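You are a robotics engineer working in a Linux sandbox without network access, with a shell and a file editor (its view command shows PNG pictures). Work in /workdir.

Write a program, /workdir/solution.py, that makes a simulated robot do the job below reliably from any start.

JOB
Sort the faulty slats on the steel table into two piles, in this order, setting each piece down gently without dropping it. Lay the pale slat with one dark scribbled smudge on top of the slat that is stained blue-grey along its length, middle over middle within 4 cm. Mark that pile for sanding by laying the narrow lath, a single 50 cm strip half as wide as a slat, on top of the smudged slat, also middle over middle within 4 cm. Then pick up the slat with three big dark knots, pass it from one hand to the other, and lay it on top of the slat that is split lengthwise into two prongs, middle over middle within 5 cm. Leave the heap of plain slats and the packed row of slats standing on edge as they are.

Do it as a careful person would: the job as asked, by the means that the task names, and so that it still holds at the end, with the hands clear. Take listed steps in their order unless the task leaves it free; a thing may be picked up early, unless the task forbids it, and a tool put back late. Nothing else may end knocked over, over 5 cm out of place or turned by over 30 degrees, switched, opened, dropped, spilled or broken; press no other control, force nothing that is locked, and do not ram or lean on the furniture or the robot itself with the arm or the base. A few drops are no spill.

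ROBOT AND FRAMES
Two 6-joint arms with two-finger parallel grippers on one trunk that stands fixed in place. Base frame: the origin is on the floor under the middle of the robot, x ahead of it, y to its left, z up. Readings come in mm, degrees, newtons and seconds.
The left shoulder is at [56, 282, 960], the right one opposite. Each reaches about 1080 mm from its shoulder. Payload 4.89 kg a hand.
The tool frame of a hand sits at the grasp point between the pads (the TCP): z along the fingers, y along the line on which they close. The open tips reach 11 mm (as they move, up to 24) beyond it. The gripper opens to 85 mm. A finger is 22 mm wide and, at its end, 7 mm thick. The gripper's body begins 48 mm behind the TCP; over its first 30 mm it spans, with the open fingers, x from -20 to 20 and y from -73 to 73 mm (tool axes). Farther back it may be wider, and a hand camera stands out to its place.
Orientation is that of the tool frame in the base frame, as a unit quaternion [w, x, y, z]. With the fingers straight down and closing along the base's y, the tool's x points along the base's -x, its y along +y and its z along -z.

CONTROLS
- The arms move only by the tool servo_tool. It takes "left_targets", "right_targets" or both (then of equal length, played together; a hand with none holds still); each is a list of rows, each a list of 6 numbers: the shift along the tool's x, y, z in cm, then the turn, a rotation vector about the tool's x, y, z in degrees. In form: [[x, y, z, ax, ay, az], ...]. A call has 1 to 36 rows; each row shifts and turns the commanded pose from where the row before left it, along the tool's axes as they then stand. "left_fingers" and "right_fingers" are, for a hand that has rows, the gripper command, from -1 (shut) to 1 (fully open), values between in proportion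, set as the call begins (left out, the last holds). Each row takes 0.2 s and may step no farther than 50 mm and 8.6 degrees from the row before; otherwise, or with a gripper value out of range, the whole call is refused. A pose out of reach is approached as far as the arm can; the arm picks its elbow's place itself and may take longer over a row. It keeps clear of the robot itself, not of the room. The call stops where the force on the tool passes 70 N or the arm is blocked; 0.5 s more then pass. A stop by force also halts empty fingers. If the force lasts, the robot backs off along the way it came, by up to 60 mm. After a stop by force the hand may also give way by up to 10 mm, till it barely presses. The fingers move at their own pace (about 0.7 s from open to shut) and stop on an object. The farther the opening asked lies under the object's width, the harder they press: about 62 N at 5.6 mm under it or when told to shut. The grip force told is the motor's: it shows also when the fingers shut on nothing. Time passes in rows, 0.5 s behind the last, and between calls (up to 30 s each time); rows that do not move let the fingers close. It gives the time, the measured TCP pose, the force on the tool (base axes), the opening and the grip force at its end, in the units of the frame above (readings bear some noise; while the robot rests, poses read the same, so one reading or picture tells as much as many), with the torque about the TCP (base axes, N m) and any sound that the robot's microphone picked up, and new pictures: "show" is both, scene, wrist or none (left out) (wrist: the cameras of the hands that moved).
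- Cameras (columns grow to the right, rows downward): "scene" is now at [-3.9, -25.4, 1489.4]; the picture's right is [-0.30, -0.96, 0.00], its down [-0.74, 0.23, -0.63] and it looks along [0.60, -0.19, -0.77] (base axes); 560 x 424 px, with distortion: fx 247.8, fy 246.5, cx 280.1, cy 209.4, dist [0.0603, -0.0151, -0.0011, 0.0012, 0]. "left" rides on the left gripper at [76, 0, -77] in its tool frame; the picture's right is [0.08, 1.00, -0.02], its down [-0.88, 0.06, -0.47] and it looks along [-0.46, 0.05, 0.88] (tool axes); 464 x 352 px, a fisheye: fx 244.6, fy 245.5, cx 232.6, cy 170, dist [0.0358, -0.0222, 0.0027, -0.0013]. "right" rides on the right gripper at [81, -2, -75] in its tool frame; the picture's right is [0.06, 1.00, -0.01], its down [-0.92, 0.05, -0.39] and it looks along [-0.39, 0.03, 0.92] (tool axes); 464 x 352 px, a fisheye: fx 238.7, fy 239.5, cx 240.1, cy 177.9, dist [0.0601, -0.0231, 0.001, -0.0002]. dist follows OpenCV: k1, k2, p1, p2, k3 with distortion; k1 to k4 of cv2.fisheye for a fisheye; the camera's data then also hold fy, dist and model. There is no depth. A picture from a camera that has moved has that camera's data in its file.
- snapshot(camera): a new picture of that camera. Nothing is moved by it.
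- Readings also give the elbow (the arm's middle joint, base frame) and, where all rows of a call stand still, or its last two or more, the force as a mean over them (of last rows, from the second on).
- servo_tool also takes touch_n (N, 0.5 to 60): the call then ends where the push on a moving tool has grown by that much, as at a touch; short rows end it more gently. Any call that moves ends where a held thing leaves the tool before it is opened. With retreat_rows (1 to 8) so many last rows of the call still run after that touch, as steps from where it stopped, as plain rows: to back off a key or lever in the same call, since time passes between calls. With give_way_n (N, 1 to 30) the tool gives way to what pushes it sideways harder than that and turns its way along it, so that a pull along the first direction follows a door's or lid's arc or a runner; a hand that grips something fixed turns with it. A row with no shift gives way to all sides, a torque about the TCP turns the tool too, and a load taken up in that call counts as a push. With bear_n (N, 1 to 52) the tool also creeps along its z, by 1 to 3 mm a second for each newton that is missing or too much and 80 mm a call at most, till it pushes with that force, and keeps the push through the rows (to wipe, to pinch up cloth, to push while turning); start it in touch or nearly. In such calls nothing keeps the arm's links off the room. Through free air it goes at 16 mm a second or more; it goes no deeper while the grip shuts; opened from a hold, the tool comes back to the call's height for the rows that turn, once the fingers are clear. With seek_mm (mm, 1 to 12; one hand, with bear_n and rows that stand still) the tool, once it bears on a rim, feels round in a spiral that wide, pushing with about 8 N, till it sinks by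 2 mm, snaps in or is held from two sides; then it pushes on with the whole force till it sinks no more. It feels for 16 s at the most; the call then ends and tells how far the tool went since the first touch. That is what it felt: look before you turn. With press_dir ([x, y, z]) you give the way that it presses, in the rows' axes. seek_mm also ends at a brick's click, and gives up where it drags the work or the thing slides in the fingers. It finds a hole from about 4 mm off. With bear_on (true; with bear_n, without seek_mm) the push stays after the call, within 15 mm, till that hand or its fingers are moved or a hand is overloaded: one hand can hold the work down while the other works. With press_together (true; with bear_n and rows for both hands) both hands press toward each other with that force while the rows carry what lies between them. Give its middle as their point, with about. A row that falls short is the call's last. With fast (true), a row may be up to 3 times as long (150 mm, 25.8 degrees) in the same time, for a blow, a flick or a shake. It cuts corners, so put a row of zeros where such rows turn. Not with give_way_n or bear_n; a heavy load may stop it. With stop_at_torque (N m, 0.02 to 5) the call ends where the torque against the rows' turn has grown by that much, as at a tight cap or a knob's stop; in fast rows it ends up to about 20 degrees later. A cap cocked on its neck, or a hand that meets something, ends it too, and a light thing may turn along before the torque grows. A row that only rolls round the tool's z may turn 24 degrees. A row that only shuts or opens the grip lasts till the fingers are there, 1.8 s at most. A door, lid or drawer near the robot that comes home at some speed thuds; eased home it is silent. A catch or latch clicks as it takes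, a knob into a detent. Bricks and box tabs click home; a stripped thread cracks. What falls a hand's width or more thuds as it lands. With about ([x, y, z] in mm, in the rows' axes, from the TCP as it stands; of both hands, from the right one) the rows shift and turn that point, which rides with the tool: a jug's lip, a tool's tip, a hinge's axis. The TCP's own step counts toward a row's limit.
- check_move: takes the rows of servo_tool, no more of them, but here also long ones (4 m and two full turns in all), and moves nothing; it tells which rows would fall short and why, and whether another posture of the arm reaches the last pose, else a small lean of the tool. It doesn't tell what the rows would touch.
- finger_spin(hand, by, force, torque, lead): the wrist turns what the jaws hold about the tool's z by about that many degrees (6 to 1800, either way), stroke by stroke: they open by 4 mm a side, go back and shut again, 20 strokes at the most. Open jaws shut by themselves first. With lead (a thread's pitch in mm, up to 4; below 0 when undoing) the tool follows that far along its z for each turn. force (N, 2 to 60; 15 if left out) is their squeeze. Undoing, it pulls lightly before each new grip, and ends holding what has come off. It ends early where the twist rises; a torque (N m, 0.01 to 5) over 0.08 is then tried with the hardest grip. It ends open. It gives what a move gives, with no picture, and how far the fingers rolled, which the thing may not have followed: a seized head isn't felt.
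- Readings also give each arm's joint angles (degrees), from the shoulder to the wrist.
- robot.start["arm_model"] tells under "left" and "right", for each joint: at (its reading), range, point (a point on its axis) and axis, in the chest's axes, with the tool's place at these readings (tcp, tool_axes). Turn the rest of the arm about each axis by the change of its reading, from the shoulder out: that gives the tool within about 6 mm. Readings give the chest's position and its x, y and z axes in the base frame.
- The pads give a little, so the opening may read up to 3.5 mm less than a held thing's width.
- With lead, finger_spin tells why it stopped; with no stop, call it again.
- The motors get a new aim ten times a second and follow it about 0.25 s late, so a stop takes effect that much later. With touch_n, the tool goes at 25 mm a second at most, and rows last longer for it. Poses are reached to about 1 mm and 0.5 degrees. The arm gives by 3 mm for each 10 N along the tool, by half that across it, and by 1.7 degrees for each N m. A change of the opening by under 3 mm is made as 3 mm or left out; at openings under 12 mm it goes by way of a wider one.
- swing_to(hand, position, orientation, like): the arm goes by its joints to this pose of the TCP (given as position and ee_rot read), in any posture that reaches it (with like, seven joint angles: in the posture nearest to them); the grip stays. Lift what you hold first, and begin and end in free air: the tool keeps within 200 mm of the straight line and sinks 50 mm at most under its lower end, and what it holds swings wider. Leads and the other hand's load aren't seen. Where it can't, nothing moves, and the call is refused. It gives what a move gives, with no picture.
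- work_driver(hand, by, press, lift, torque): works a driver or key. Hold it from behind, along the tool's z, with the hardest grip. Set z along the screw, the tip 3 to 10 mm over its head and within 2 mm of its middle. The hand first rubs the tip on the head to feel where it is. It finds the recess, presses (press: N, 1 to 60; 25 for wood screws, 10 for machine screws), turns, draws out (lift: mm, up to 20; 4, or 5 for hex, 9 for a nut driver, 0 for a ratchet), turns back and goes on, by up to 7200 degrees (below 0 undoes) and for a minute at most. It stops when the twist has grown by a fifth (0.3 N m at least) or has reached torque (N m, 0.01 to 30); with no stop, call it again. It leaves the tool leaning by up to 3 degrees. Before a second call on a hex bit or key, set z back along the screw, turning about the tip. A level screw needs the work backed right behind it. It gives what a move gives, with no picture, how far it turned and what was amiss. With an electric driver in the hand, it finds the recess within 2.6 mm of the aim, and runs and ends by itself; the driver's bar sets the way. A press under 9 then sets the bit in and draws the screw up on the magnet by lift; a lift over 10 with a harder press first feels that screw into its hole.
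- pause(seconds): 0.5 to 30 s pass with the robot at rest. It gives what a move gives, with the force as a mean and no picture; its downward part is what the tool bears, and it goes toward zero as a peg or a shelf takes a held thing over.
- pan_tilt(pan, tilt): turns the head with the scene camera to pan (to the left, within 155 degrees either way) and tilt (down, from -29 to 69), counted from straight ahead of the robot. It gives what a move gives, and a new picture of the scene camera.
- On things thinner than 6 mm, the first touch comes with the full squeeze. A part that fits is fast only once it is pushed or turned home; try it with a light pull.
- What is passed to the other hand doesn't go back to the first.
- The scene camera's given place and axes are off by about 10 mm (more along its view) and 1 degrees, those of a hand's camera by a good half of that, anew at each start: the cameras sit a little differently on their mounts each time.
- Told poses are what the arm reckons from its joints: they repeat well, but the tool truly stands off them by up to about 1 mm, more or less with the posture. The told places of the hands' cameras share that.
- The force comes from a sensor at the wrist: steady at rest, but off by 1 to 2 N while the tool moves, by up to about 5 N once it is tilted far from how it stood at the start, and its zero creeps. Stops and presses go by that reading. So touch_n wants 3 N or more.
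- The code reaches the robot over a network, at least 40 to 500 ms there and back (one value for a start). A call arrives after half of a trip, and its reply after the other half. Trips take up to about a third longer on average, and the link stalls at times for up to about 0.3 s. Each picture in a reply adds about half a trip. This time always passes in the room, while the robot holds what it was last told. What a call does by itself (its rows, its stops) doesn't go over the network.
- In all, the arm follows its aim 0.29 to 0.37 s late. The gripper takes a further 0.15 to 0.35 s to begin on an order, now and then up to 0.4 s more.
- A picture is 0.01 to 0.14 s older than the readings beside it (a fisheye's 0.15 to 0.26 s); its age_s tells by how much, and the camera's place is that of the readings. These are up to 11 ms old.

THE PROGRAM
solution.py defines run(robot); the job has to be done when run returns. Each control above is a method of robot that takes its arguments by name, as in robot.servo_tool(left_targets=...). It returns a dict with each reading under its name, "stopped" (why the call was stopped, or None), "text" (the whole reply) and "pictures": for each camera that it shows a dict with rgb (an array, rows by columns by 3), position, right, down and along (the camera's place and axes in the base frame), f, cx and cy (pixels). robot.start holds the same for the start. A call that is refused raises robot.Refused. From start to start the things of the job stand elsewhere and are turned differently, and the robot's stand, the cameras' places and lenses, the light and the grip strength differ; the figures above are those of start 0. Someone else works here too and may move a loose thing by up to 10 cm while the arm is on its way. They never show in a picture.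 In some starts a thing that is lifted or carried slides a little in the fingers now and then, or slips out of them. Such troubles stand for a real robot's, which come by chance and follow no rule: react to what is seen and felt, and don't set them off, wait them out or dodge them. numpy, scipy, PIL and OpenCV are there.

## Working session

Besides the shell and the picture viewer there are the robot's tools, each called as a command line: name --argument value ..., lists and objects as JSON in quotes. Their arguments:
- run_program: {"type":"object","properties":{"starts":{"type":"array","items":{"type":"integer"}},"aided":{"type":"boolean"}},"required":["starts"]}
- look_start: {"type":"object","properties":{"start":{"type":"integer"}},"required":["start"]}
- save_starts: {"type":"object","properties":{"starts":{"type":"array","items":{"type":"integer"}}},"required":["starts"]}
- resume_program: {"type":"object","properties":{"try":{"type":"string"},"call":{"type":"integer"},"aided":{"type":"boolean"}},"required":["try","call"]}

Start 0 reads:
time: 0.0
left_position: [726.1, 266.3, 981.3]
left_ee_rot: [0.0, 0.0, 1.0, 0.0]
left_force: [0.0, 0.0, 0.0]
left_wrist_torque: [0.0, 0.0, 0.0]
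left_grip_width: 85.3
left_grip_force: 0.2
left_joint angles: [1.7, 27.4, 0.0, 79.6, 106.9, 90.0, 1.7]
left_elbow: [255.0, 406.9, 1337.0]
right_position: [629.8, -291.2, 1066.0]
right_ee_rot: [0.0, 0.0, 1.0, 0.0]
right_force: [0.0, 0.0, 0.0]
right_wrist_torque: [0.0, 0.0, 0.0]
right_grip_width: 85.3
right_grip_force: 0.1
right_joint angles: [-0.5, 11.2, 0.0, 88.9, 100.1, 90.0, -0.5]
right_elbow: [142.9, -414.0, 1376.8]
chest position: [0.0, 0.0, 959.9]
chest axes: [[1.0, 0.0001, 0.0], [-0.0001, 1.0, 0.0], [0.0, 0.0, 1.0]]
head pan, tilt: [-17.2, 50.7]
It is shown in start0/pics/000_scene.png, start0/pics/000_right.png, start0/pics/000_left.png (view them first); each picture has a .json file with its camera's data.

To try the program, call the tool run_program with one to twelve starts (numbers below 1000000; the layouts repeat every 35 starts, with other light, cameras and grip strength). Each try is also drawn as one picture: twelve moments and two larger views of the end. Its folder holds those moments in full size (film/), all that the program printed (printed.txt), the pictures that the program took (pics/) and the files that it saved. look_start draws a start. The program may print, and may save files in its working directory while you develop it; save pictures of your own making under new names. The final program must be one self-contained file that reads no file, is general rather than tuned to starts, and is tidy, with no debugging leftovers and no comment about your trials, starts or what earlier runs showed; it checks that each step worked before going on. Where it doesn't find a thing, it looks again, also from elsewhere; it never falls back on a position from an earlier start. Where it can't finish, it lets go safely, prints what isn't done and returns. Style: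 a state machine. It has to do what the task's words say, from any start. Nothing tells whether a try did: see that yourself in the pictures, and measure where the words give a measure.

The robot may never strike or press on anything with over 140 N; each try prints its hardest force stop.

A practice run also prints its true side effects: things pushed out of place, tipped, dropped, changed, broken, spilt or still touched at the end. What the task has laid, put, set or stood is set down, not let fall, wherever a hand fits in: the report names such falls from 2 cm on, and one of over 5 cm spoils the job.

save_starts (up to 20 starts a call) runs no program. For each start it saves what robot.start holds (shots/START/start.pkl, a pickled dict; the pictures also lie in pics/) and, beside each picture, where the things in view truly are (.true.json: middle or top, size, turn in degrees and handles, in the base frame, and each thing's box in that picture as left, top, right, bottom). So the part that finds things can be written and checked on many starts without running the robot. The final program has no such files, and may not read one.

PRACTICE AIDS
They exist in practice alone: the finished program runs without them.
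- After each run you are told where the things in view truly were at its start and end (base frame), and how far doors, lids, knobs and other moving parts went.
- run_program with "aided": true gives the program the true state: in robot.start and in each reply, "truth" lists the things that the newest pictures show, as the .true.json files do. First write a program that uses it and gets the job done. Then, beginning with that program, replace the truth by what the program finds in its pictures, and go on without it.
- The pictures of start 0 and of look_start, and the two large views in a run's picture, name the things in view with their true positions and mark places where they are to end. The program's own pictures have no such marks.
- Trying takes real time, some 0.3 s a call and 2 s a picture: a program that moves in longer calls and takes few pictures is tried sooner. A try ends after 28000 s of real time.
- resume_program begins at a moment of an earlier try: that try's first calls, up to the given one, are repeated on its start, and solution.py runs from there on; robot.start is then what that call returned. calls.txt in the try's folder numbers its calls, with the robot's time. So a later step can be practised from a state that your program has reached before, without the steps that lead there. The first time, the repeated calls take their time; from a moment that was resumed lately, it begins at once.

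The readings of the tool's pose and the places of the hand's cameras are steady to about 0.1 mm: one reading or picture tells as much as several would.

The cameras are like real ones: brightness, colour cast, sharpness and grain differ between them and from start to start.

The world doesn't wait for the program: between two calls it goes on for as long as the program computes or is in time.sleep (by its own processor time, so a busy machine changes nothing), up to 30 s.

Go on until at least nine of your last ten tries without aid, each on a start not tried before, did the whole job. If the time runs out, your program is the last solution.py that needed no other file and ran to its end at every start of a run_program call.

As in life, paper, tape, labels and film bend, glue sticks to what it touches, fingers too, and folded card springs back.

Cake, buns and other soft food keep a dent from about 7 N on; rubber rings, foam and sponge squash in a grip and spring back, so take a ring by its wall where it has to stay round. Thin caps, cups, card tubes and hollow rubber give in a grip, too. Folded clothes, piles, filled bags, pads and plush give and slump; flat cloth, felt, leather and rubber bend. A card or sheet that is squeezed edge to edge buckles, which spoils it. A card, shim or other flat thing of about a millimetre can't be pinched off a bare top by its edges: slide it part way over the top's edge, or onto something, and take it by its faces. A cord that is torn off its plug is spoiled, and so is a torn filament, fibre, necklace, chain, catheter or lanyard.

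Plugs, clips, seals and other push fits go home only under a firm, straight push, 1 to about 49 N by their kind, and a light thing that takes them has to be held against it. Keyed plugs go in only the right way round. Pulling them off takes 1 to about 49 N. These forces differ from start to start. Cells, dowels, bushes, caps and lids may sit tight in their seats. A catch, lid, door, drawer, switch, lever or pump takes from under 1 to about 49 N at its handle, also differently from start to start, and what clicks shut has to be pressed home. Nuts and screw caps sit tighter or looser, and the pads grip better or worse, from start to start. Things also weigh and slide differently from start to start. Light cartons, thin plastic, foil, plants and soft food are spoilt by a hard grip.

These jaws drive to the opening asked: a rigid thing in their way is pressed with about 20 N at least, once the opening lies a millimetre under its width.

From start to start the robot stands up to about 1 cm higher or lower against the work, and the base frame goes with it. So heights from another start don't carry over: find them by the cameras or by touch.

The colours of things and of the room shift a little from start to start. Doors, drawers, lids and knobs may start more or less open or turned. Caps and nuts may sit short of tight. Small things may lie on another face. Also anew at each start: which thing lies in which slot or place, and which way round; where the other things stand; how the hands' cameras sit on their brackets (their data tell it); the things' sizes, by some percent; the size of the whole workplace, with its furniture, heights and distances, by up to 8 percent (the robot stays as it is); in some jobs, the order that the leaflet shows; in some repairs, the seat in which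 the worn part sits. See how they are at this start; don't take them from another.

```bash
cd /workdir && ls -laR . | head -50 && cat start0/pics/*.json && nproc && python3 -c "import cv2, scipy, numpy; print(cv2.__version__, scipy.__version__, numpy.__version__)"
```

```text
.:
total 16
drwxr-xr-x  4 agent agent 4096 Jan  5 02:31 .
drwxr-xr-x 22 root  root  4096 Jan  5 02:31 ..
drwxr-xr-x  2 agent agent 4096 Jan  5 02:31 pics
drwxr-xr-x  3 agent agent 4096 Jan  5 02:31 start0

./pics:
total 8
drwxr-xr-x 2 agent agent 4096 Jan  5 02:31 .
drwxr-xr-x 4 agent agent 4096 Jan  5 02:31 ..

./start0:
total 12
drwxr-xr-x 3 agent agent 4096 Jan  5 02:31 .
drwxr-xr-x 4 agent agent 4096 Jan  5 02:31 ..
drwxr-xr-x 2 agent agent 4096 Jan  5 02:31 pics

./start0/pics:
total 876
drwxr-xr-x 2 agent agent   4096 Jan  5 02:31 .
drwxr-xr-x 3 agent agent   4096 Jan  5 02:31 ..
-rw-r--r-- 1 agent agent    272 Jan  1  1970 000_left.json
-rw-r--r-- 1 agent agent 238638 Jan  1  1970 000_left.png
-rw-r--r-- 1 agent agent    268 Jan  1  1970 000_right.json
-rw-r--r-- 1 agent agent 270874 Jan  1  1970 000_right.png
-rw-r--r-- 1 agent agent    275 Jan  1  1970 000_scene.json
-rw-r--r-- 1 agent agent 356642 Jan  1  1970 000_scene.png
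{"position": [650.0, 267.0, 1057.4], "right": [-0.077, 0.9969, 0.0167], "down": [0.8837, 0.0605, 0.4643], "along": [0.4618, 0.0504, -0.8856], "f": 244.6, "cx": 232.6, "cy": 170.0, "fy": 245.5, "dist": [0.0358, -0.0222, 0.0027, -0.0013], "model": "fisheye", "age_s": 0.241}{"position": [548.8, -293.4, 1140.7], "right": [-0.06, 0.9981, 0.0072], "down": [0.921, 0.0526, 0.386], "along": [0.385, 0.0297, -0.9225], "f": 238.7, "cx": 240.1, "cy": 177.9, "fy": 239.5, "dist": [0.0601, -0.0231, 0.001, -0.0002], "model": "fisheye", "age_s": 0.228}{"position": [-3.9, -25.4, 1489.4], "right": [-0.2957, -0.9553, 0.0], "down": [-0.7394, 0.2289, -0.6331], "along": [0.6048, -0.1872, -0.7741], "f": 247.8, "cx": 280.1, "cy": 209.4, "fy": 246.5, "dist": [0.0603, -0.0151, -0.0011, 0.0012, 0], "model": "radial", "age_s": 0.041}2
4.12.0 1.16.1 2.3.5
```

View /workdir/start0/pics/000_scene.png

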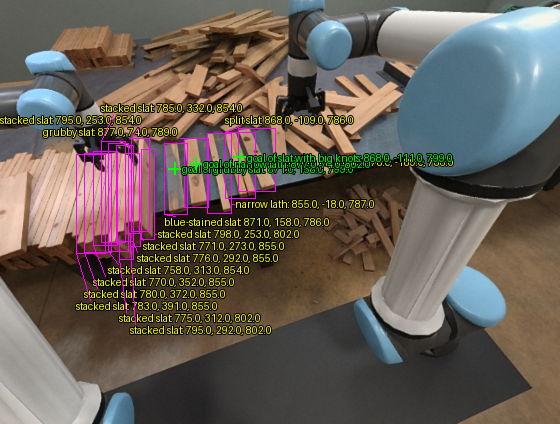

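View /workdir/start0/pics/000_right.png

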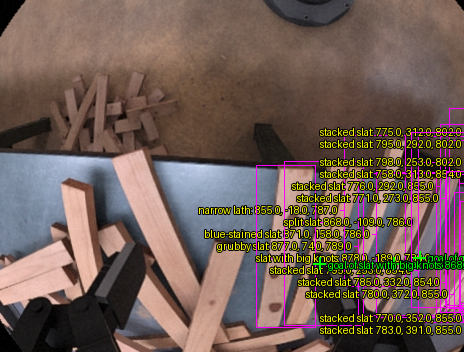

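View /workdir/start0/pics/000_left.png

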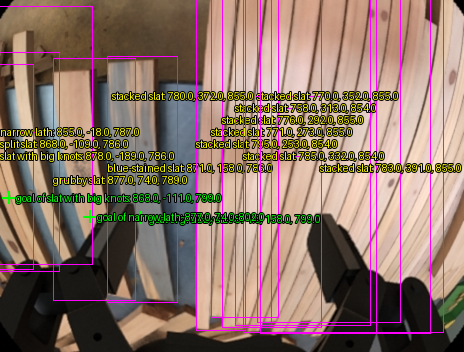

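save_starts --starts '[0,1,2,3,4,5,6,7,8,9,10,11,12,13,14,15,16,17,18,19]'

```text
shots/0: start.pkl, pics/000_scene.true.json, pics/000_right.true.json, pics/000_left.true.json
shots/1: start.pkl, pics/000_scene.true.json, pics/000_right.true.json, pics/000_left.true.json
shots/2: start.pkl, pics/000_scene.true.json, pics/000_right.true.json, pics/000_left.true.json
shots/3: start.pkl, pics/000_scene.true.json, pics/000_right.true.json, pics/000_left.true.json
shots/4: start.pkl, pics/000_scene.true.json, pics/000_right.true.json, pics/000_left.true.json
shots/5: start.pkl, pics/000_scene.true.json, pics/000_right.true.json, pics/000_left.true.json
shots/6: start.pkl, pics/000_scene.true.json, pics/000_right.true.json, pics/000_left.true.json
shots/7: start.pkl, pics/000_scene.true.json, pics/000_right.true.json, pics/000_left.true.json
shots/8: start.pkl, pics/000_scene.true.json, pics/000_right.true.json, pics/000_left.true.json
shots/9: start.pkl, pics/000_scene.true.json, pics/000_right.true.json, pics/000_left.true.json
shots/10: start.pkl, pics/000_scene.true.json, pics/000_right.true.json, pics/000_left.true.json
shots/11: start.pkl, pics/000_scene.true.json, pics/000_right.true.json, pics/000_left.true.json
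shots/12: start.pkl, pics/000_scene.true.json, pics/000_right.true.json, pics/000_left.true.json
shots/13: start.pkl, pics/000_scene.true.json, pics/000_right.true.json, pics/000_left.true.json
shots/14: start.pkl, pics/000_scene.true.json, pics/000_right.true.json, pics/000_left.true.json
shots/15: start.pkl, pics/000_scene.true.json, pics/000_right.true.json, pics/000_left.true.json
shots/16: start.pkl, pics/000_scene.true.json, pics/000_right.true.json, pics/000_left.true.json
shots/17: start.pkl, pics/000_scene.true.json, pics/000_right.true.json, pics/000_left.true.json
shots/18: start.pkl, pics/000_scene.true.json, pics/000_right.true.json, pics/000_left.true.json
shots/19: start.pkl, pics/000_scene.true.json, pics/000_right.true.json, pics/000_left.true.json
```

```bash
cd /workdir && ls shots/0 shots/0/pics && cat shots/0/pics/000_scene.true.json && python3 -c "
import pickle
d=pickle.load(open('shots/0/start.pkl','rb'))
for k,v in d.items():
    if k=='pictures':
        for c,p in v.items(): print(c,{a:(b if a!='rgb' else b.shape) for a,b in p.items()})
    else: print(k,':',v)
"
```

```text
shots/0:
pics
start.pkl

shots/0/pics:
000_left.json
000_left.png
000_left.true.json
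000_right.json
000_right.png
000_right.true.json
000_scene.json
000_scene.png
000_scene.true.json
{"time_s": 0.0, "things": [{"name": "grubby slat", "centre": [877.0, 74.0, 789.0], "size": [420.0, 56.0, 20.0], "yaw": -1.0, "tilt": 0, "foot_top_z": [779.0, 799.0], "box": [184, 138, 208, 207]}, {"name": "blue-stained slat", "centre": [871.0, 158.0, 786.0], "size": [420.0, 56.0, 20.0], "yaw": 0.0, "tilt": 0, "foot_top_z": [776.0, 796.0], "box": [164, 143, 187, 214]}, {"name": "narrow lath", "centre": [855.0, -18.0, 787.0], "size": [500.0, 28.0, 17.0], "yaw": -1.0, "tilt": 0, "foot_top_z": [779.0, 796.0], "box": [207, 133, 231, 213]}, {"name": "slat with big knots", "centre": [878.0, -189.0, 786.0], "size": [420.0, 56.0, 20.0], "yaw": 0.0, "tilt": 0, "foot_top_z": [776.0, 796.0], "box": [238, 128, 275, 191]}, {"name": "split slat", "centre": [868.0, -109.0, 786.0], "size": [420.0, 61.0, 20.0], "yaw": -1.0, "tilt": 0, "foot_top_z": [776.0, 796.0], "box": [225, 132, 255, 198]}, {"name": "stacked slat", "centre": [771.0, 273.0, 855.0], "size": [402.0, 18.0, 54.0], "yaw": -1.0, "tilt": 0, "foot_top_z": [828.0, 883.0], "box": [125, 153, 139, 233]}, {"name": "stacked slat", "centre": [776.0, 292.0, 855.0], "size": [464.0, 19.0, 53.0], "yaw": -1.0, "tilt": 0, "foot_top_z": [828.0, 881.0], "box": [116, 145, 133, 241]}, {"name": "stacked slat", "centre": [758.0, 313.0, 854.0], "size": [489.0, 20.0, 52.0], "yaw": -1.0, "tilt": 0, "foot_top_z": [828.0, 880.0], "box": [108, 143, 128, 251]}, {"name": "stacked slat", "centre": [795.0, 253.0, 854.0], "size": [450.0, 19.0, 52.0], "yaw": -1.0, "tilt": 0, "foot_top_z": [828.0, 880.0], "box": [131, 138, 149, 231]}, {"name": "stacked slat", "centre": [785.0, 332.0, 854.0], "size": [480.0, 19.0, 52.0], "yaw": -1.0, "tilt": 0, "foot_top_z": [828.0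, 881.0], "box": [101, 141, 125, 242]}, {"name": "stacked slat", "centre": [770.0, 352.0, 855.0], "size": [442.0, 19.0, 53.0], "yaw": -1.0, "tilt": 0, "foot_top_z": [828.0, 881.0], "box": [93, 151, 117, 245]}, {"name": "stacked slat", "centre": [780.0, 372.0, 855.0], "size": [499.0, 19.0, 53.0], "yaw": -1.0, "tilt": 0, "foot_top_z": [828.0, 881.0], "box": [84, 153, 111, 252]}, {"name": "stacked slat", "centre": [783.0, 391.0, 855.0], "size": [492.0, 19.0, 54.0], "yaw": -1.0, "tilt": 0, "foot_top_z": [828.0, 882.0], "box": [76, 154, 105, 253]}, {"name": "stacked slat", "centre": [775.0, 312.0, 802.0], "size": [515.0, 20.0, 52.0], "yaw": -1.0, "tilt": 0, "foot_top_z": [776.0, 828.0], "box": [119, 241, 133, 259]}, {"name": "stacked slat", "centre": [798.0, 253.0, 802.0], "size": [446.0, 19.0, 52.0], "yaw": -1.0, "tilt": 0, "foot_top_z": [776.0, 828.0], "box": [141, 149, 154, 239]}, {"name": "stacked slat", "centre": [795.0, 292.0, 802.0], "size": [468.0, 20.0, 52.0], "yaw": -1.0, "tilt": 0, "foot_top_z": [776.0, 828.0], "box": [130, 233, 140, 246]}]}stopped : None
text : time: 0.0
left_position: [726.1, 266.3, 981.3]
left_ee_rot: [0.0, 0.0, 1.0, 0.0]
left_force: [0.0, 0.0, 0.0]
left_wrist_torque: [0.0, 0.0, 0.0]
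left_grip_width: 85.3
left_grip_force: 0.2
left_joint angles: [1.7, 27.4, 0.0, 79.6, 106.9, 90.0, 1.7]
left_elbow: [255.0, 406.9, 1337.0]
right_position: [629.8, -291.2, 1066.0]
right_ee_rot: [0.0, 0.0, 1.0, 0.0]
right_force: [0.0, 0.0, 0.0]
right_wrist_torque: [0.0, 0.0, 0.0]
right_grip_width: 85.3
right_grip_force: 0.1
right_joint angles: [-0.5, 11.2, 0.0, 88.9, 100.1, 90.0, -0.5]
right_elbow: [142.9, -414.0, 1376.8]
chest position: [0.0, 0.0, 959.9]
chest axes: [[1.0, 0.0001, 0.0], [-0.0001, 1.0, 0.0], [0.0, 0.0, 1.0]]
head pan, tilt: [-17.2, 50.7]
time : 0.0
left_position : [726.1, 266.3, 981.3]
left_ee_rot : [0.0, 0.0, 1.0, 0.0]
left_force : [0.0, 0.0, 0.0]
left_wrist_torque : [0.0, 0.0, 0.0]
left_grip_width : 85.3
left_grip_force : 0.2
left_joint angles : [1.7, 27.4, 0.0, 79.6, 106.9, 90.0, 1.7]
left_elbow : [255.0, 406.9, 1337.0]
right_position : [629.8, -291.2, 1066.0]
right_ee_rot : [0.0, 0.0, 1.0, 0.0]
right_force : [0.0, 0.0, 0.0]
right_wrist_torque : [0.0, 0.0, 0.0]
right_grip_width : 85.3
right_grip_force : 0.1
right_joint angles : [-0.5, 11.2, 0.0, 88.9, 100.1, 90.0, -0.5]
right_elbow : [142.9, -414.0, 1376.8]
chest position : [0.0, 0.0, 959.9]
chest axes : [[1.0, 0.0001, 0.0], [-0.0001, 1.0, 0.0], [0.0, 0.0, 1.0]]
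head pan, tilt : [-17.2, 50.7]
scene {'position': array([  -3.9,  -25.4, 1489.4]), 'right': array([-0.2957, -0.9553,  0.    ]), 'down': array([-0.7394,  0.2289, -0.6331]), 'along': array([ 0.6048, -0.1872, -0.7741]), 'f': 247.8, 'cx': 280.1, 'cy': 209.4, 'fy': 246.5, 'dist': array([ 0.0603, -0.0151, -0.0011,  0.0012,  0.    ]), 'model': 'radial', 'age_s': 0.041, 'rgb': (424, 560, 3)}
right {'position': array([ 548.8, -293.4, 1140.7]), 'right': array([-0.06  ,  0.9981,  0.0072]), 'down': array([0.921 , 0.0526, 0.386 ]), 'along': array([ 0.385 ,  0.0297, -0.9225]), 'f': 238.7, 'cx': 240.1, 'cy': 177.9, 'fy': 239.5, 'dist': array([ 0.0601, -0.0231,  0.001 , -0.0002]), 'model': 'fisheye', 'age_s': 0.228, 'rgb': (352, 464, 3)}
left {'position': array([ 650. ,  267. , 1057.4]), 'right': array([-0.077 ,  0.9969,  0.0167]), 'down': array([0.8837, 0.0605, 0.4643]), 'along': array([ 0.4618,  0.0504, -0.8856]), 'f': 244.6, 'cx': 232.6, 'cy': 170.0, 'fy': 245.5, 'dist': array([ 0.0358, -0.0222,  0.0027, -0.0013]), 'model': 'fisheye', 'age_s': 0.241, 'rgb': (352, 464, 3)}
arm_model : {'left': {'at': [1.69, 27.38, 0.0, 79.55, 106.95, 90.0, 1.69], 'range': [[-170.0, 170.0], [-95.0, 112.0], [0.0, 0.0], [2.0, 164.0], [-66.0, 273.0], [-170.0, 170.0], [-175.0, 175.0]], 'point': [[60.0, 420.0, 0.0], [55.9, 282.1, 0.0], [55.9, 282.1, 0.0], [255.2, 407.2, 377.4], [630.0, 396.1, 263.2], [626.3, 269.2, 263.2], [726.2, 266.2, 163.2]], 'axis': [[0.0, 0.0, -1.0], [0.0296, 0.9996, 0.0], [0.0, 0.0, 0.0], [0.0296, 0.9996, 0.0], [-0.0296, -0.9996, 0.0], [0.9996, -0.0296, 0.0002], [-0.0002, 0.0, 1.0]], 'slides': [False, False, False, False, False, False, False], 'tcp': [726.3, 266.2, 21.2], 'tool_axes': [[-1.0, 0.0001, -0.0002], [0.0001, 1.0, 0.0], [0.0002, 0.0, -1.0]]}, 'right': {'at': [-0.54, 11.2, 0.0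, 88.89, 100.1, 89.97, -0.54], 'range': [[-170.0, 170.0], [-95.0, 112.0], [0.0, 0.0], [2.0, 164.0], [-66.0, 273.0], [-170.0, 170.0], [-175.0, 175.0]], 'point': [[60.0, -420.0, 0.0], [61.3, -282.0, 0.0], [61.3, -282.0, 0.0], [142.6, -413.8, 416.9], [528.6, -417.4, 348.2], [529.8, -290.5, 348.2], [629.8, -291.4, 248.2]], 'axis': [[0.0, 0.0, 1.0], [0.0095, 1.0, 0.0], [0.0, 0.0, 0.0], [0.0095, 1.0, 0.0], [-0.0095, -1.0, 0.0], [-1.0, 0.0095, -0.0002], [0.0002, 0.0005, -1.0]], 'slides': [False, False, False, False, False, False, False], 'tcp': [629.8, -291.3, 106.2], 'tool_axes': [[-1.0, 0.0001, -0.0002], [0.0001, 1.0, 0.0005], [0.0002, 0.0005, -1.0]]}}
```

```bash
cd /workdir && mkdir -p dev && cat > dev/m1.py <<'E'
import pickle, cv2, numpy as np, json, sys
for s in range(20):
    d=pickle.load(open(f'shots/{s}/start.pkl','rb'))
    th={}
    st=[]
    for c in ['scene','left','right']:
        for t in json.load(open(f'shots/{s}/pics/000_{c}.true.json'))['things']:
            if t['name']=='stacked slat': st.append(t)
            else: th[t['name']]=t
    print(s, d['left_position'], d['right_position'], d['head pan, tilt'], d['chest position'], d['pictures']['scene']['position'], d['pictures']['scene']['f'],d['pictures']['left']['f'],d['pictures']['left']['model'], d['left_ee_rot'], d['right_ee_rot'])
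    for t in sorted(th.values(), key=lambda t:-t['centre'][1]): print('    ',t['name'].ljust(22),t['centre'],t['size'],t['yaw'],t['tilt'],t['foot_top_z'])
    t=min(st,key=lambda t:t['centre'][1]); print('     stack',t['centre'],t['size'],t['yaw'],max(t['foot_top_z'][1] for t in st))
d=pickle.load(open(f'shots/0/start.pkl','rb'))
cv2.imwrite('dev/a.png',cv2.resize(d['pictures']['scene']['rgb'][:,:,::-1],None,fx=2.5,fy=2.5,interpolation=cv2.INTER_CUBIC))
cv2.imwrite('dev/b.png',cv2.resize(np.hstack([d['pictures'][c]['rgb'][:,:,::-1] for c in ['right','left']]),None,fx=2,fy=2,interpolation=cv2.INTER_CUBIC))
E
python3 dev/m1.py
```

```text
0 [726.1, 266.3, 981.3] [629.8, -291.2, 1066.0] [-17.2, 50.7] [0.0, 0.0, 959.9] [  -3.9  -25.4 1489.4] 247.8 244.6 fisheye [0.0, 0.0, 1.0, 0.0] [0.0, 0.0, 1.0, 0.0]
     blue-stained slat      [871.0, 158.0, 786.0] [420.0, 56.0, 20.0] 0.0 0 [776.0, 796.0]
     grubby slat            [877.0, 74.0, 789.0] [420.0, 56.0, 20.0] -1.0 0 [779.0, 799.0]
     narrow lath            [855.0, -18.0, 787.0] [500.0, 28.0, 17.0] -1.0 0 [779.0, 796.0]
     split slat             [868.0, -109.0, 786.0] [420.0, 61.0, 20.0] -1.0 0 [776.0, 796.0]
     slat with big knots    [878.0, -189.0, 786.0] [420.0, 56.0, 20.0] 0.0 0 [776.0, 796.0]
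     stack [795.0, 253.0, 854.0] [450.0, 19.0, 52.0] -1.0 883.0
1 [570.8, 162.3, 965.2] [642.8, -299.4, 1044.7] [-21.0, 51.2] [-0.1, -0.2, 959.9] [  -6.4  -30.6 1488.7] 245.4 240.1 fisheye [0.0, 0.0, 1.0, 0.0] [0.0, 0.001, 1.0, 0.0]
     blue-stained slat      [870.0, 82.0, 774.0] [414.0, 55.0, 20.0] 3.0 0 [764.0, 784.0]
     grubby slat            [872.0, -7.0, 776.0] [414.0, 55.0, 20.0] 0.0 2 [764.0, 788.0]
     narrow lath            [848.0, -81.0, 775.0] [492.0, 28.0, 17.0] -2.0 0 [766.0, 783.0]
     split slat             [858.0, -163.0, 774.0] [414.0, 60.0, 20.0] 0.0 0 [764.0, 784.0]
     slat with big knots    [868.0, -250.0, 774.0] [414.0, 55.0, 20.0] 0.0 0 [764.0, 784.0]
     stack [793.0, 182.0, 789.0] [439.0, 19.0, 51.0] -4.0 869.0
2 [522.4, 203.0, 1080.0] [618.1, -217.6, 1024.2] [8.1, 51.4] [0.1, -0.1, 960.0] [  -1.8   12.  1488.5] 249.3 226.0 fisheye [0.0, -0.001, 1.0, 0.0] [0.0, 0.0, 1.0, 0.0]
     blue-stained slat      [809.0, 155.0, 785.0] [420.0, 56.0, 20.0] 1.0 0 [775.0, 795.0]
     grubby slat            [825.0, 72.0, 787.0] [420.0, 56.0, 20.0] -1.0 3 [775.0, 800.0]
     narrow lath            [798.0, -23.0, 786.0] [500.0, 28.0, 17.0] 0.0 8 [775.0, 796.0]
     split slat             [804.0, -108.0, 786.0] [420.0, 61.0, 20.0] 3.0 3 [775.0, 798.0]
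     slat with big knots    [810.0, -200.0, 785.0] [420.0, 56.0, 20.0] 2.0 0 [775.0, 795.0]
     stack [731.0, 246.0, 853.0] [450.0, 19.0, 52.0] 0.0 881.0
3 [636.9, 297.0, 1050.3] [584.6, -318.5, 998.4] [-16.6, 51.9] [0.1, -0.1, 960.1] [  -5.   -24.1 1487.8] 272.7 220.9 fisheye [0.001, 0.0, 1.0, 0.0] [0.0, 0.0, 1.0, 0.0]
     blue-stained slat      [856.0, 125.0, 785.0] [420.0, 56.0, 20.0] -3.0 0 [775.0, 795.0]
     grubby slat            [848.0, 43.0, 788.0] [420.0, 56.0, 20.0] -4.0 0 [778.0, 798.0]
     narrow lath            [829.0, -53.0, 786.0] [500.0, 28.0, 17.0] -3.0 7 [775.0, 796.0]
     split slat             [839.0, -135.0, 785.0] [420.0, 61.0, 20.0] 0.0 0 [775.0, 795.0]
     slat with big knots    [845.0, -221.0, 785.0] [420.0, 56.0, 20.0] -3.0 0 [775.0, 795.0]
     stack [780.0, 219.0, 853.0] [450.0, 19.0, 52.0] -3.0 882.0
4 [628.3, 306.6, 998.6] [512.2, -225.7, 1077.5] [-7.7, 36.8] [-0.0, -0.0, 960.1] [  12.3  -13.4 1512.2] 230.4 247.7 fisheye [0.0, 0.001, 1.0, 0.0] [-0.001, 0.0, 1.0, 0.0]
     blue-stained slat      [824.0, 170.0, 794.0] [426.0, 57.0, 20.0] -3.0 0 [784.0, 804.0]
     grubby slat            [820.0, 77.0, 796.0] [426.0, 57.0, 20.0] -2.0 0 [786.0, 807.0]
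     narrow lath            [799.0, -16.0, 795.0] [508.0, 28.0, 17.0] -2.0 0 [786.0, 804.0]
     split slat             [812.0, -96.0, 795.0] [427.0, 62.0, 20.0] 0.0 3 [784.0, 807.0]
     slat with big knots    [825.0, -192.0, 794.0] [426.0, 57.0, 20.0] 0.0 0 [784.0, 804.0]
     stack [742.0, 260.0, 863.0] [457.0, 19.0, 53.0] -2.0 892.0
5 [540.5, 148.1, 1017.2] [636.1, -340.3, 1003.8] [5.3, 44.2] [-0.1, 0.1, 960.0] [   6.4    8.6 1499.6] 254.0 236.2 fisheye [0.0, 0.0, 1.0, 0.0] [0.0, 0.0, 1.0, 0.0]
     blue-stained slat      [880.0, 117.0, 790.0] [420.0, 56.0, 20.0] -1.0 0 [780.0, 800.0]
     grubby slat            [872.0, 34.0, 792.0] [420.0, 56.0, 20.0] -3.0 3 [779.0, 804.0]
     narrow lath            [851.0, -63.0, 791.0] [500.0, 28.0, 17.0] -2.0 1 [782.0, 800.0]
     split slat             [862.0, -152.0, 790.0] [420.0, 61.0, 20.0] -4.0 0 [779.0, 800.0]
     slat with big knots    [860.0, -237.0, 790.0] [420.0, 56.0, 20.0] -3.0 0 [780.0, 800.0]
     wooden slat            [892.0, -434.0, 799.0] [512.0, 62.0, 21.0] 17.0 2 [779.0, 819.0]
     stack [796.0, 209.0, 858.0] [450.0, 19.0, 52.0] -2.0 886.0
6 [526.1, 191.9, 981.5] [576.6, -254.3, 981.2] [-2.9, 37.3] [-0.1, -0.1, 960.0] [  12.6   -5.  1511.2] 259.9 216.2 fisheye [0.0, 0.0, 1.0, 0.0] [0.0, 0.0, 1.0, 0.0]
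     blue-stained slat      [819.0, 100.0, 791.0] [420.0, 56.0, 20.0] 0.0 0 [781.0, 801.0]
     grubby slat            [829.0, 8.0, 794.0] [420.0, 56.0, 20.0] -5.0 0 [784.0, 804.0]
     narrow lath            [791.0, -71.0, 792.0] [500.0, 28.0, 17.0] -5.0 1 [783.0, 801.0]
     split slat             [805.0, -146.0, 793.0] [420.0, 61.0, 20.0] -7.0 3 [781.0, 804.0]
     slat with big knots    [792.0, -246.0, 791.0] [420.0, 56.0, 20.0] -6.0 0 [781.0, 801.0]
     stack [748.0, 204.0, 859.0] [450.0, 19.0, 52.0] -5.0 888.0
7 [615.4, 321.4, 1038.2] [566.0, -265.7, 1040.2] [0.7, 37.0] [-0.0, -0.0, 959.9] [1.2900e+01 1.2000e+00 1.5118e+03] 244.1 221.2 fisheye [-0.001, 0.0, 1.0, 0.0] [-0.001, 0.001, 1.0, 0.0]
     blue-stained slat      [844.0, 173.0, 783.0] [420.0, 56.0, 20.0] 0.0 0 [773.0, 793.0]
     grubby slat            [847.0, 78.0, 786.0] [420.0, 56.0, 20.0] -5.0 0 [775.0, 796.0]
     narrow lath            [830.0, 1.0, 784.0] [500.0, 28.0, 17.0] -2.0 7 [773.0, 795.0]
     split slat             [834.0, -85.0, 785.0] [420.0, 61.0, 20.0] 3.0 3 [773.0, 796.0]
     slat with big knots    [845.0, -186.0, 783.0] [420.0, 56.0, 20.0] 2.0 0 [773.0, 793.0]
     stack [773.0, 272.0, 851.0] [450.0, 19.0, 52.0] -2.0 880.0
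8 [638.0, 320.4, 973.8] [690.3, -293.3, 1018.0] [14.0, 47.4] [0.2, 0.0, 960.1] [9.0000e-01 2.1700e+01 1.4946e+03] 215.3 229.8 fisheye [0.0, -0.001, 1.0, 0.0] [0.0, -0.001, 1.0, 0.0]
     blue-stained slat      [862.0, 208.0, 787.0] [420.0, 56.0, 20.0] 1.0 0 [777.0, 797.0]
     grubby slat            [857.0, 103.0, 789.0] [420.0, 56.0, 20.0] 3.0 0 [779.0, 799.0]
     narrow lath            [846.0, 25.0, 788.0] [500.0, 28.0, 17.0] 2.0 0 [779.0, 797.0]
     split slat             [864.0, -50.0, 788.0] [420.0, 61.0, 20.0] 2.0 3 [777.0, 800.0]
     slat with big knots    [881.0, -147.0, 787.0] [420.0, 56.0, 20.0] 6.0 0 [777.0, 797.0]
     stack [771.0, 292.0, 855.0] [450.0, 19.0, 52.0] 2.0 883.0
9 [562.9, 269.4, 985.4] [538.1, -158.2, 1034.3] [-14.0, 40.9] [0.0, -0.1, 960.0] [   7.   -23.2 1505.2] 207.2 234.3 fisheye [0.0, 0.0, 1.0, 0.0] [0.0, 0.0, 1.0, 0.0]
     blue-stained slat      [821.0, 245.0, 795.0] [420.0, 56.0, 20.0] 3.0 0 [785.0, 805.0]
     grubby slat            [842.0, 138.0, 797.0] [420.0, 56.0, 20.0] 2.0 3 [785.0, 809.0]
     narrow lath            [820.0, 61.0, 796.0] [500.0, 28.0, 17.0] 4.0 8 [785.0, 806.0]
     split slat             [833.0, -27.0, 796.0] [420.0, 61.0, 20.0] 9.0 3 [785.0, 808.0]
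     slat with big knots    [812.0, -137.0, 795.0] [420.0, 56.0, 20.0] -172.0 0 [785.0, 805.0]
     stack [734.0, 324.0, 863.0] [450.0, 19.0, 52.0] 4.0 891.0
10 [550.6, 367.2, 1013.0] [551.5, -234.3, 978.6] [-4.9, 54.0] [-0.0, -0.0, 960.1] [  -4.4   -7.  1484.6] 260.9 221.5 fisheye [0.0, 0.0, 1.0, 0.0] [-0.001, 0.002, 1.0, 0.0]
     blue-stained slat      [783.0, 256.0, 781.0] [420.0, 56.0, 20.0] 4.0 0 [771.0, 791.0]
     grubby slat            [798.0, 156.0, 783.0] [420.0, 56.0, 20.0] 0.0 4 [771.0, 795.0]
     narrow lath            [781.0, 74.0, 782.0] [500.0, 28.0, 17.0] 4.0 8 [771.0, 793.0]
     split slat             [803.0, -11.0, 781.0] [420.0, 61.0, 20.0] 4.0 0 [771.0, 791.0]
     slat with big knots    [791.0, -118.0, 781.0] [420.0, 56.0, 20.0] 11.0 0 [771.0, 791.0]
     stack [696.0, 337.0, 849.0] [450.0, 19.0, 52.0] 4.0 878.0
11 [617.7, 299.6, 1059.3] [649.9, -210.2, 1057.5] [12.0, 51.3] [0.1, -0.0, 960.0] [  -2.7   17.7 1488.6] 209.1 231.8 fisheye [0.0, 0.0, 1.0, 0.001] [0.0, 0.0, 1.0, 0.0]
     blue-stained slat      [853.0, 219.0, 788.0] [420.0, 56.0, 20.0] 0.0 0 [778.0, 798.0]
     grubby slat            [865.0, 126.0, 791.0] [420.0, 56.0, 20.0] -1.0 1 [778.0, 804.0]
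     narrow lath            [848.0, 36.0, 790.0] [500.0, 28.0, 17.0] 1.0 0 [781.0, 798.0]
     split slat             [864.0, -47.0, 788.0] [420.0, 61.0, 20.0] -2.0 0 [778.0, 798.0]
     slat with big knots    [874.0, -142.0, 788.0] [420.0, 56.0, 20.0] 2.0 0 [778.0, 798.0]
     stack [776.0, 305.0, 856.0] [450.0, 19.0, 52.0] 1.0 885.0
12 [618.7, 293.3, 976.6] [634.1, -306.5, 1050.2] [-3.1, 49.4] [0.1, -0.1, 960.0] [ 1.2000e+00 -4.7000e+00  1.4914e+03] 289.6 222.1 fisheye [0.0, 0.0, 1.0, 0.0] [0.0, 0.0, 1.0, 0.0]
     blue-stained slat      [864.0, 170.0, 788.0] [420.0, 56.0, 20.0] -2.0 0 [778.0, 798.0]
     grubby slat            [887.0, 69.0, 790.0] [420.0, 56.0, 20.0] -1.0 2 [778.0, 802.0]
     narrow lath            [853.0, -14.0, 789.0] [500.0, 28.0, 17.0] 0.0 0 [781.0, 798.0]
     split slat             [861.0, -96.0, 788.0] [420.0, 61.0, 20.0] 2.0 0 [778.0, 798.0]
     slat with big knots    [879.0, -186.0, 788.0] [420.0, 56.0, 20.0] 1.0 0 [778.0, 798.0]
     stack [789.0, 257.0, 856.0] [450.0, 19.0, 52.0] 0.0 885.0
13 [479.2, 354.3, 1087.3] [604.0, -134.5, 1090.9] [8.5, 40.9] [-0.1, -0.1, 959.9] [   8.7   14.3 1505.1] 222.2 223.3 fisheye [0.0, 0.0, 1.0, 0.001] [0.0, 0.001, 1.0, 0.0]
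     blue-stained slat      [797.0, 305.0, 799.0] [420.0, 56.0, 20.0] 6.0 0 [789.0, 809.0]
     grubby slat            [798.0, 204.0, 802.0] [420.0, 56.0, 20.0] 7.0 1 [789.0, 815.0]
     narrow lath            [797.0, 118.0, 801.0] [500.0, 28.0, 17.0] 6.0 1 [792.0, 810.0]
     split slat             [813.0, 44.0, 801.0] [420.0, 61.0, 20.0] 9.0 3 [789.0, 812.0]
     slat with big knots    [834.0, -61.0, 799.0] [420.0, 56.0, 20.0] 9.0 0 [789.0, 809.0]
     stack [703.0, 380.0, 868.0] [450.0, 19.0, 52.0] 6.0 896.0
14 [530.5, 181.3, 1004.9] [695.3, -357.3, 1018.8] [11.5, 43.3] [-0.1, -0.0, 959.9] [   5.8   18.6 1501.2] 223.3 237.8 fisheye [0.001, 0.0, 1.0, 0.0] [0.001, -0.001, 1.0, 0.0]
     blue-stained slat      [799.0, 129.0, 771.0] [414.0, 55.0, 20.0] 1.0 0 [761.0, 781.0]
     grubby slat            [793.0, 42.0, 773.0] [414.0, 55.0, 20.0] 2.0 0 [763.0, 784.0]
     narrow lath            [783.0, -49.0, 772.0] [492.0, 28.0, 17.0] 0.0 1 [763.0, 781.0]
     split slat             [796.0, -124.0, 772.0] [414.0, 60.0, 20.0] -3.0 3 [761.0, 784.0]
     slat with big knots    [804.0, -215.0, 771.0] [414.0, 55.0, 20.0] 2.0 0 [761.0, 781.0]
     wooden slat            [835.0, -412.0, 780.0] [504.0, 61.0, 21.0] 19.0 2 [761.0, 800.0]
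     stack [725.0, 209.0, 838.0] [444.0, 19.0, 51.0] 2.0 866.0
15 [538.6, 323.1, 1074.1] [541.0, -146.8, 1064.4] [18.1, 49.4] [-0.1, -0.0, 959.9] [  -2.9   27.1 1491.6] 289.7 243.3 fisheye [-0.001, 0.001, 1.0, 0.0] [0.0, 0.0, 1.0, 0.0]
     blue-stained slat      [834.0, 262.0, 784.0] [420.0, 56.0, 20.0] 0.0 0 [774.0, 794.0]
     grubby slat            [830.0, 155.0, 787.0] [420.0, 56.0, 20.0] 2.0 3 [774.0, 799.0]
     narrow lath            [823.0, 73.0, 786.0] [500.0, 28.0, 17.0] 2.0 1 [777.0, 794.0]
     split slat             [840.0, 1.0, 786.0] [420.0, 61.0, 20.0] 1.0 3 [774.0, 797.0]
     slat with big knots    [857.0, -95.0, 784.0] [420.0, 56.0, 20.0] 6.0 0 [774.0, 794.0]
     stack [747.0, 340.0, 853.0] [450.0, 19.0, 52.0] 2.0 881.0
16 [692.3, 302.8, 1052.9] [572.3, -173.0, 1026.9] [11.6, 51.3] [0.1, -0.1, 960.2] [  -2.5   17.1 1488.6] 232.4 228.5 fisheye [0.0, 0.0, 1.0, 0.0] [0.0, 0.0, 1.0, 0.0]
     blue-stained slat      [824.0, 270.0, 797.0] [420.0, 56.0, 20.0] 4.0 0 [787.0, 807.0]
     grubby slat            [841.0, 175.0, 799.0] [420.0, 56.0, 20.0] 2.0 4 [787.0, 812.0]
     narrow lath            [825.0, 82.0, 799.0] [500.0, 28.0, 17.0] 7.0 0 [790.0, 807.0]
     split slat             [843.0, 8.0, 797.0] [420.0, 61.0, 20.0] 5.0 0 [787.0, 807.0]
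     slat with big knots    [858.0, -94.0, 797.0] [420.0, 56.0, 20.0] 6.0 0 [787.0, 807.0]
     stack [728.0, 343.0, 865.0] [450.0, 19.0, 52.0] 7.0 894.0
17 [638.8, 381.5, 971.3] [525.4, -193.0, 1071.6] [-10.5, 33.4] [-0.1, 0.0, 960.0] [  13.8  -18.5 1518.1] 210.5 228.4 fisheye [0.001, 0.002, 1.0, 0.001] [0.0, 0.0, 1.0, 0.0]
     blue-stained slat      [824.0, 224.0, 781.0] [420.0, 56.0, 20.0] 10.0 0 [771.0, 791.0]
     grubby slat            [833.0, 137.0, 783.0] [420.0, 56.0, 20.0] 10.0 5 [771.0, 796.0]
     narrow lath            [826.0, 53.0, 782.0] [500.0, 28.0, 17.0] 6.0 0 [773.0, 791.0]
     split slat             [851.0, -31.0, 781.0] [420.0, 61.0, 20.0] 7.0 0 [771.0, 791.0]
     slat with big knots    [842.0, -133.0, 781.0] [420.0, 56.0, 20.0] -177.0 0 [771.0, 791.0]
     stack [732.0, 314.0, 849.0] [450.0, 19.0, 52.0] 6.0 877.0
18 [668.3, 329.5, 1015.7] [512.5, -228.0, 987.7] [16.4, 52.0] [0.0, -0.1, 959.8] [  -5.    23.7 1487.6] 273.8 213.6 fisheye [0.001, 0.0, 1.0, 0.001] [-0.001, 0.0, 1.0, 0.0]
     blue-stained slat      [856.0, 229.0, 792.0] [420.0, 56.0, 20.0] 2.0 0 [782.0, 802.0]
     grubby slat            [872.0, 135.0, 794.0] [420.0, 56.0, 20.0] 2.0 4 [782.0, 807.0]
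     narrow lath            [858.0, 40.0, 793.0] [500.0, 28.0, 17.0] 4.0 1 [784.0, 802.0]
     split slat             [882.0, -34.0, 794.0] [420.0, 61.0, 20.0] 3.0 3 [782.0, 805.0]
     slat with big knots    [900.0, -125.0, 792.0] [420.0, 56.0, 20.0] 6.0 0 [782.0, 802.0]
     stack [773.0, 304.0, 860.0] [450.0, 19.0, 52.0] 4.0 889.0
19 [701.8, 390.1, 959.7] [619.1, -218.6, 980.1] [4.8, 52.6] [-0.1, 0.0, 960.0] [  -2.6    6.9 1486.7] 216.2 221.9 fisheye [0.0, 0.001, 1.0, 0.0] [0.0, 0.0, 1.0, 0.0]
     blue-stained slat      [845.0, 221.0, 768.0] [413.0, 55.0, 20.0] 2.0 0 [758.0, 778.0]
     grubby slat            [852.0, 119.0, 770.0] [413.0, 55.0, 20.0] 2.0 4 [758.0, 783.0]
     narrow lath            [829.0, 43.0, 769.0] [492.0, 28.0, 17.0] 2.0 8 [758.0, 780.0]
     split slat             [851.0, -34.0, 769.0] [414.0, 60.0, 20.0] 4.0 3 [758.0, 781.0]
     slat with big knots    [865.0, -129.0, 768.0] [413.0, 55.0, 20.0] 7.0 0 [758.0, 778.0]
     stack [757.0, 299.0, 835.0] [443.0, 19.0, 51.0] 3.0 863.0
```

View /workdir/dev/a.png

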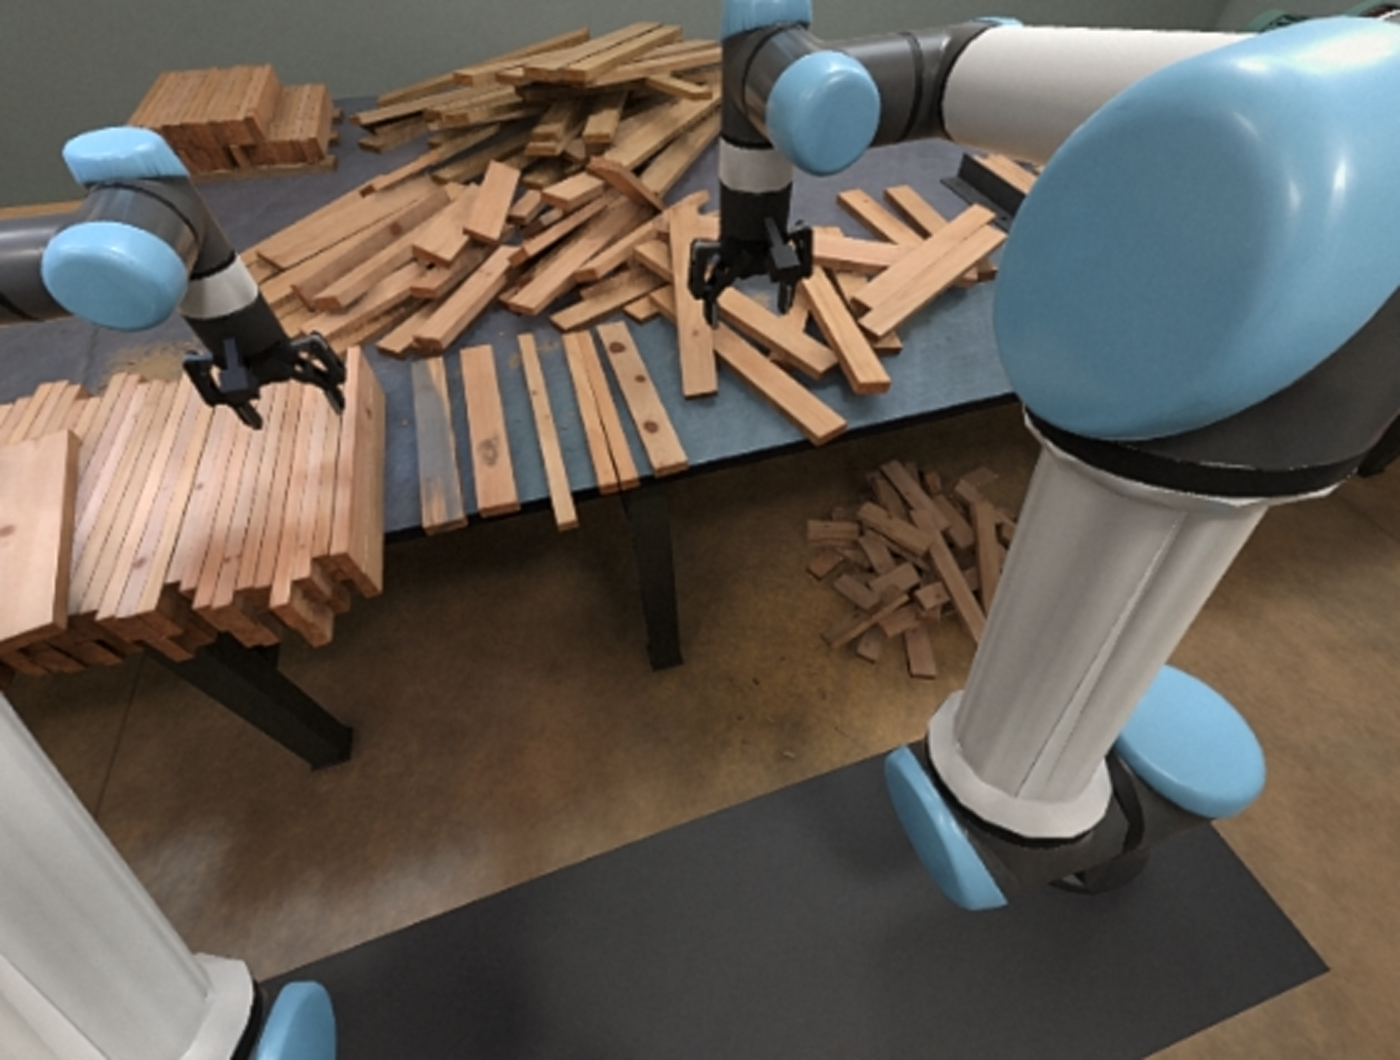

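View /workdir/dev/b.png

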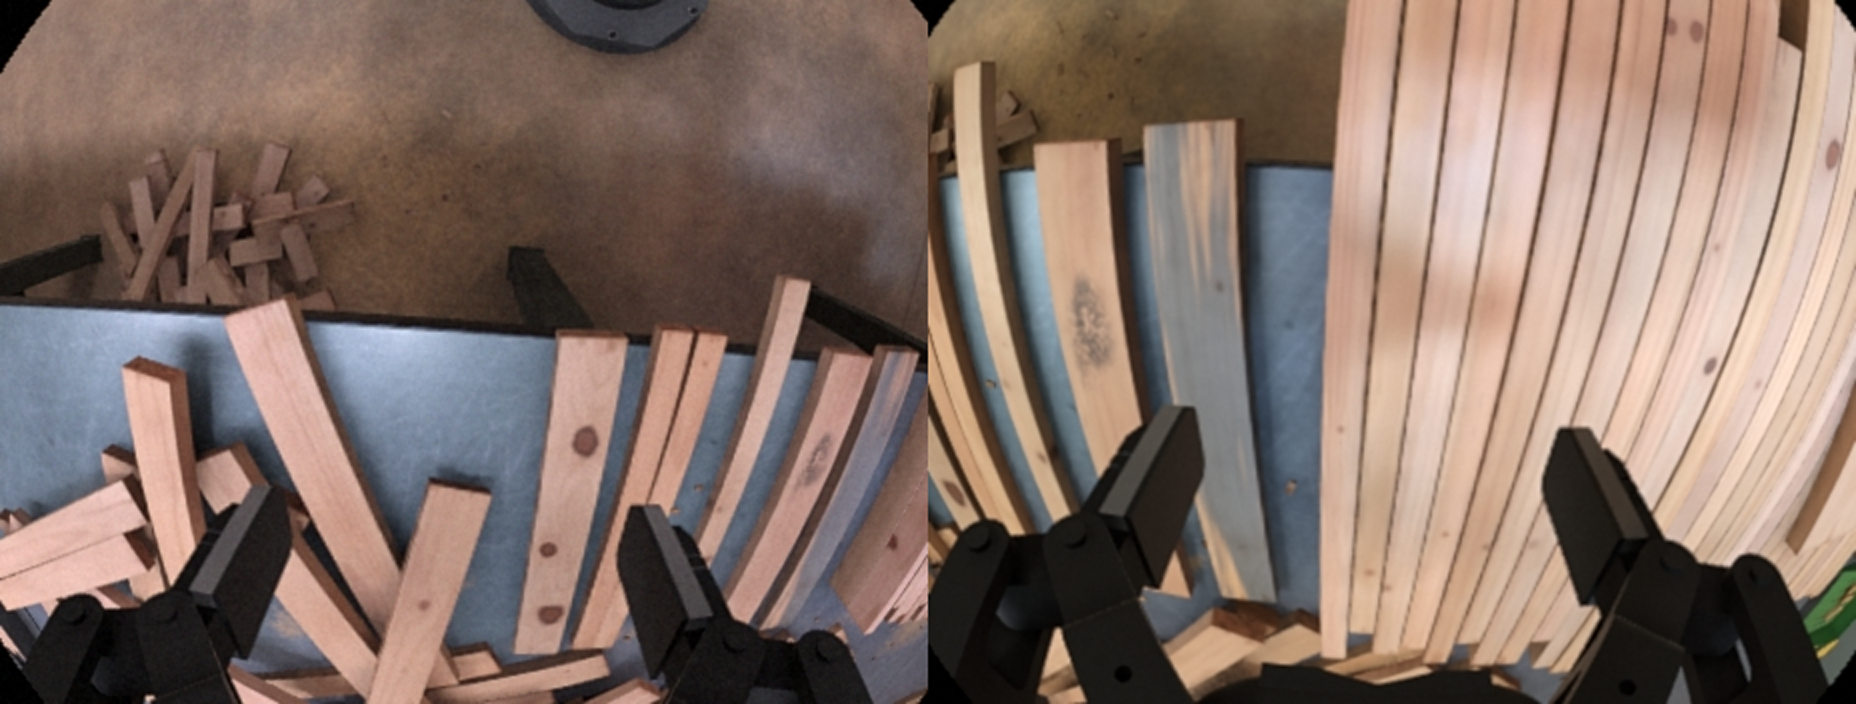

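```bash
cd /workdir && cat > dev/m2.py <<'E'
import pickle, cv2, numpy as np, json, sys
ims=[]
for s in range(1,17):
    d=pickle.load(open(f'shots/{s}/start.pkl','rb'))
    ims.append(d['pictures']['left']['rgb'][:,:,::-1])
cv2.imwrite('dev/a.png',np.vstack([np.hstack(ims[i*4:i*4+4]) for i in range(4)]))
E
python3 dev/m2.py
```

```text
(no output)
```

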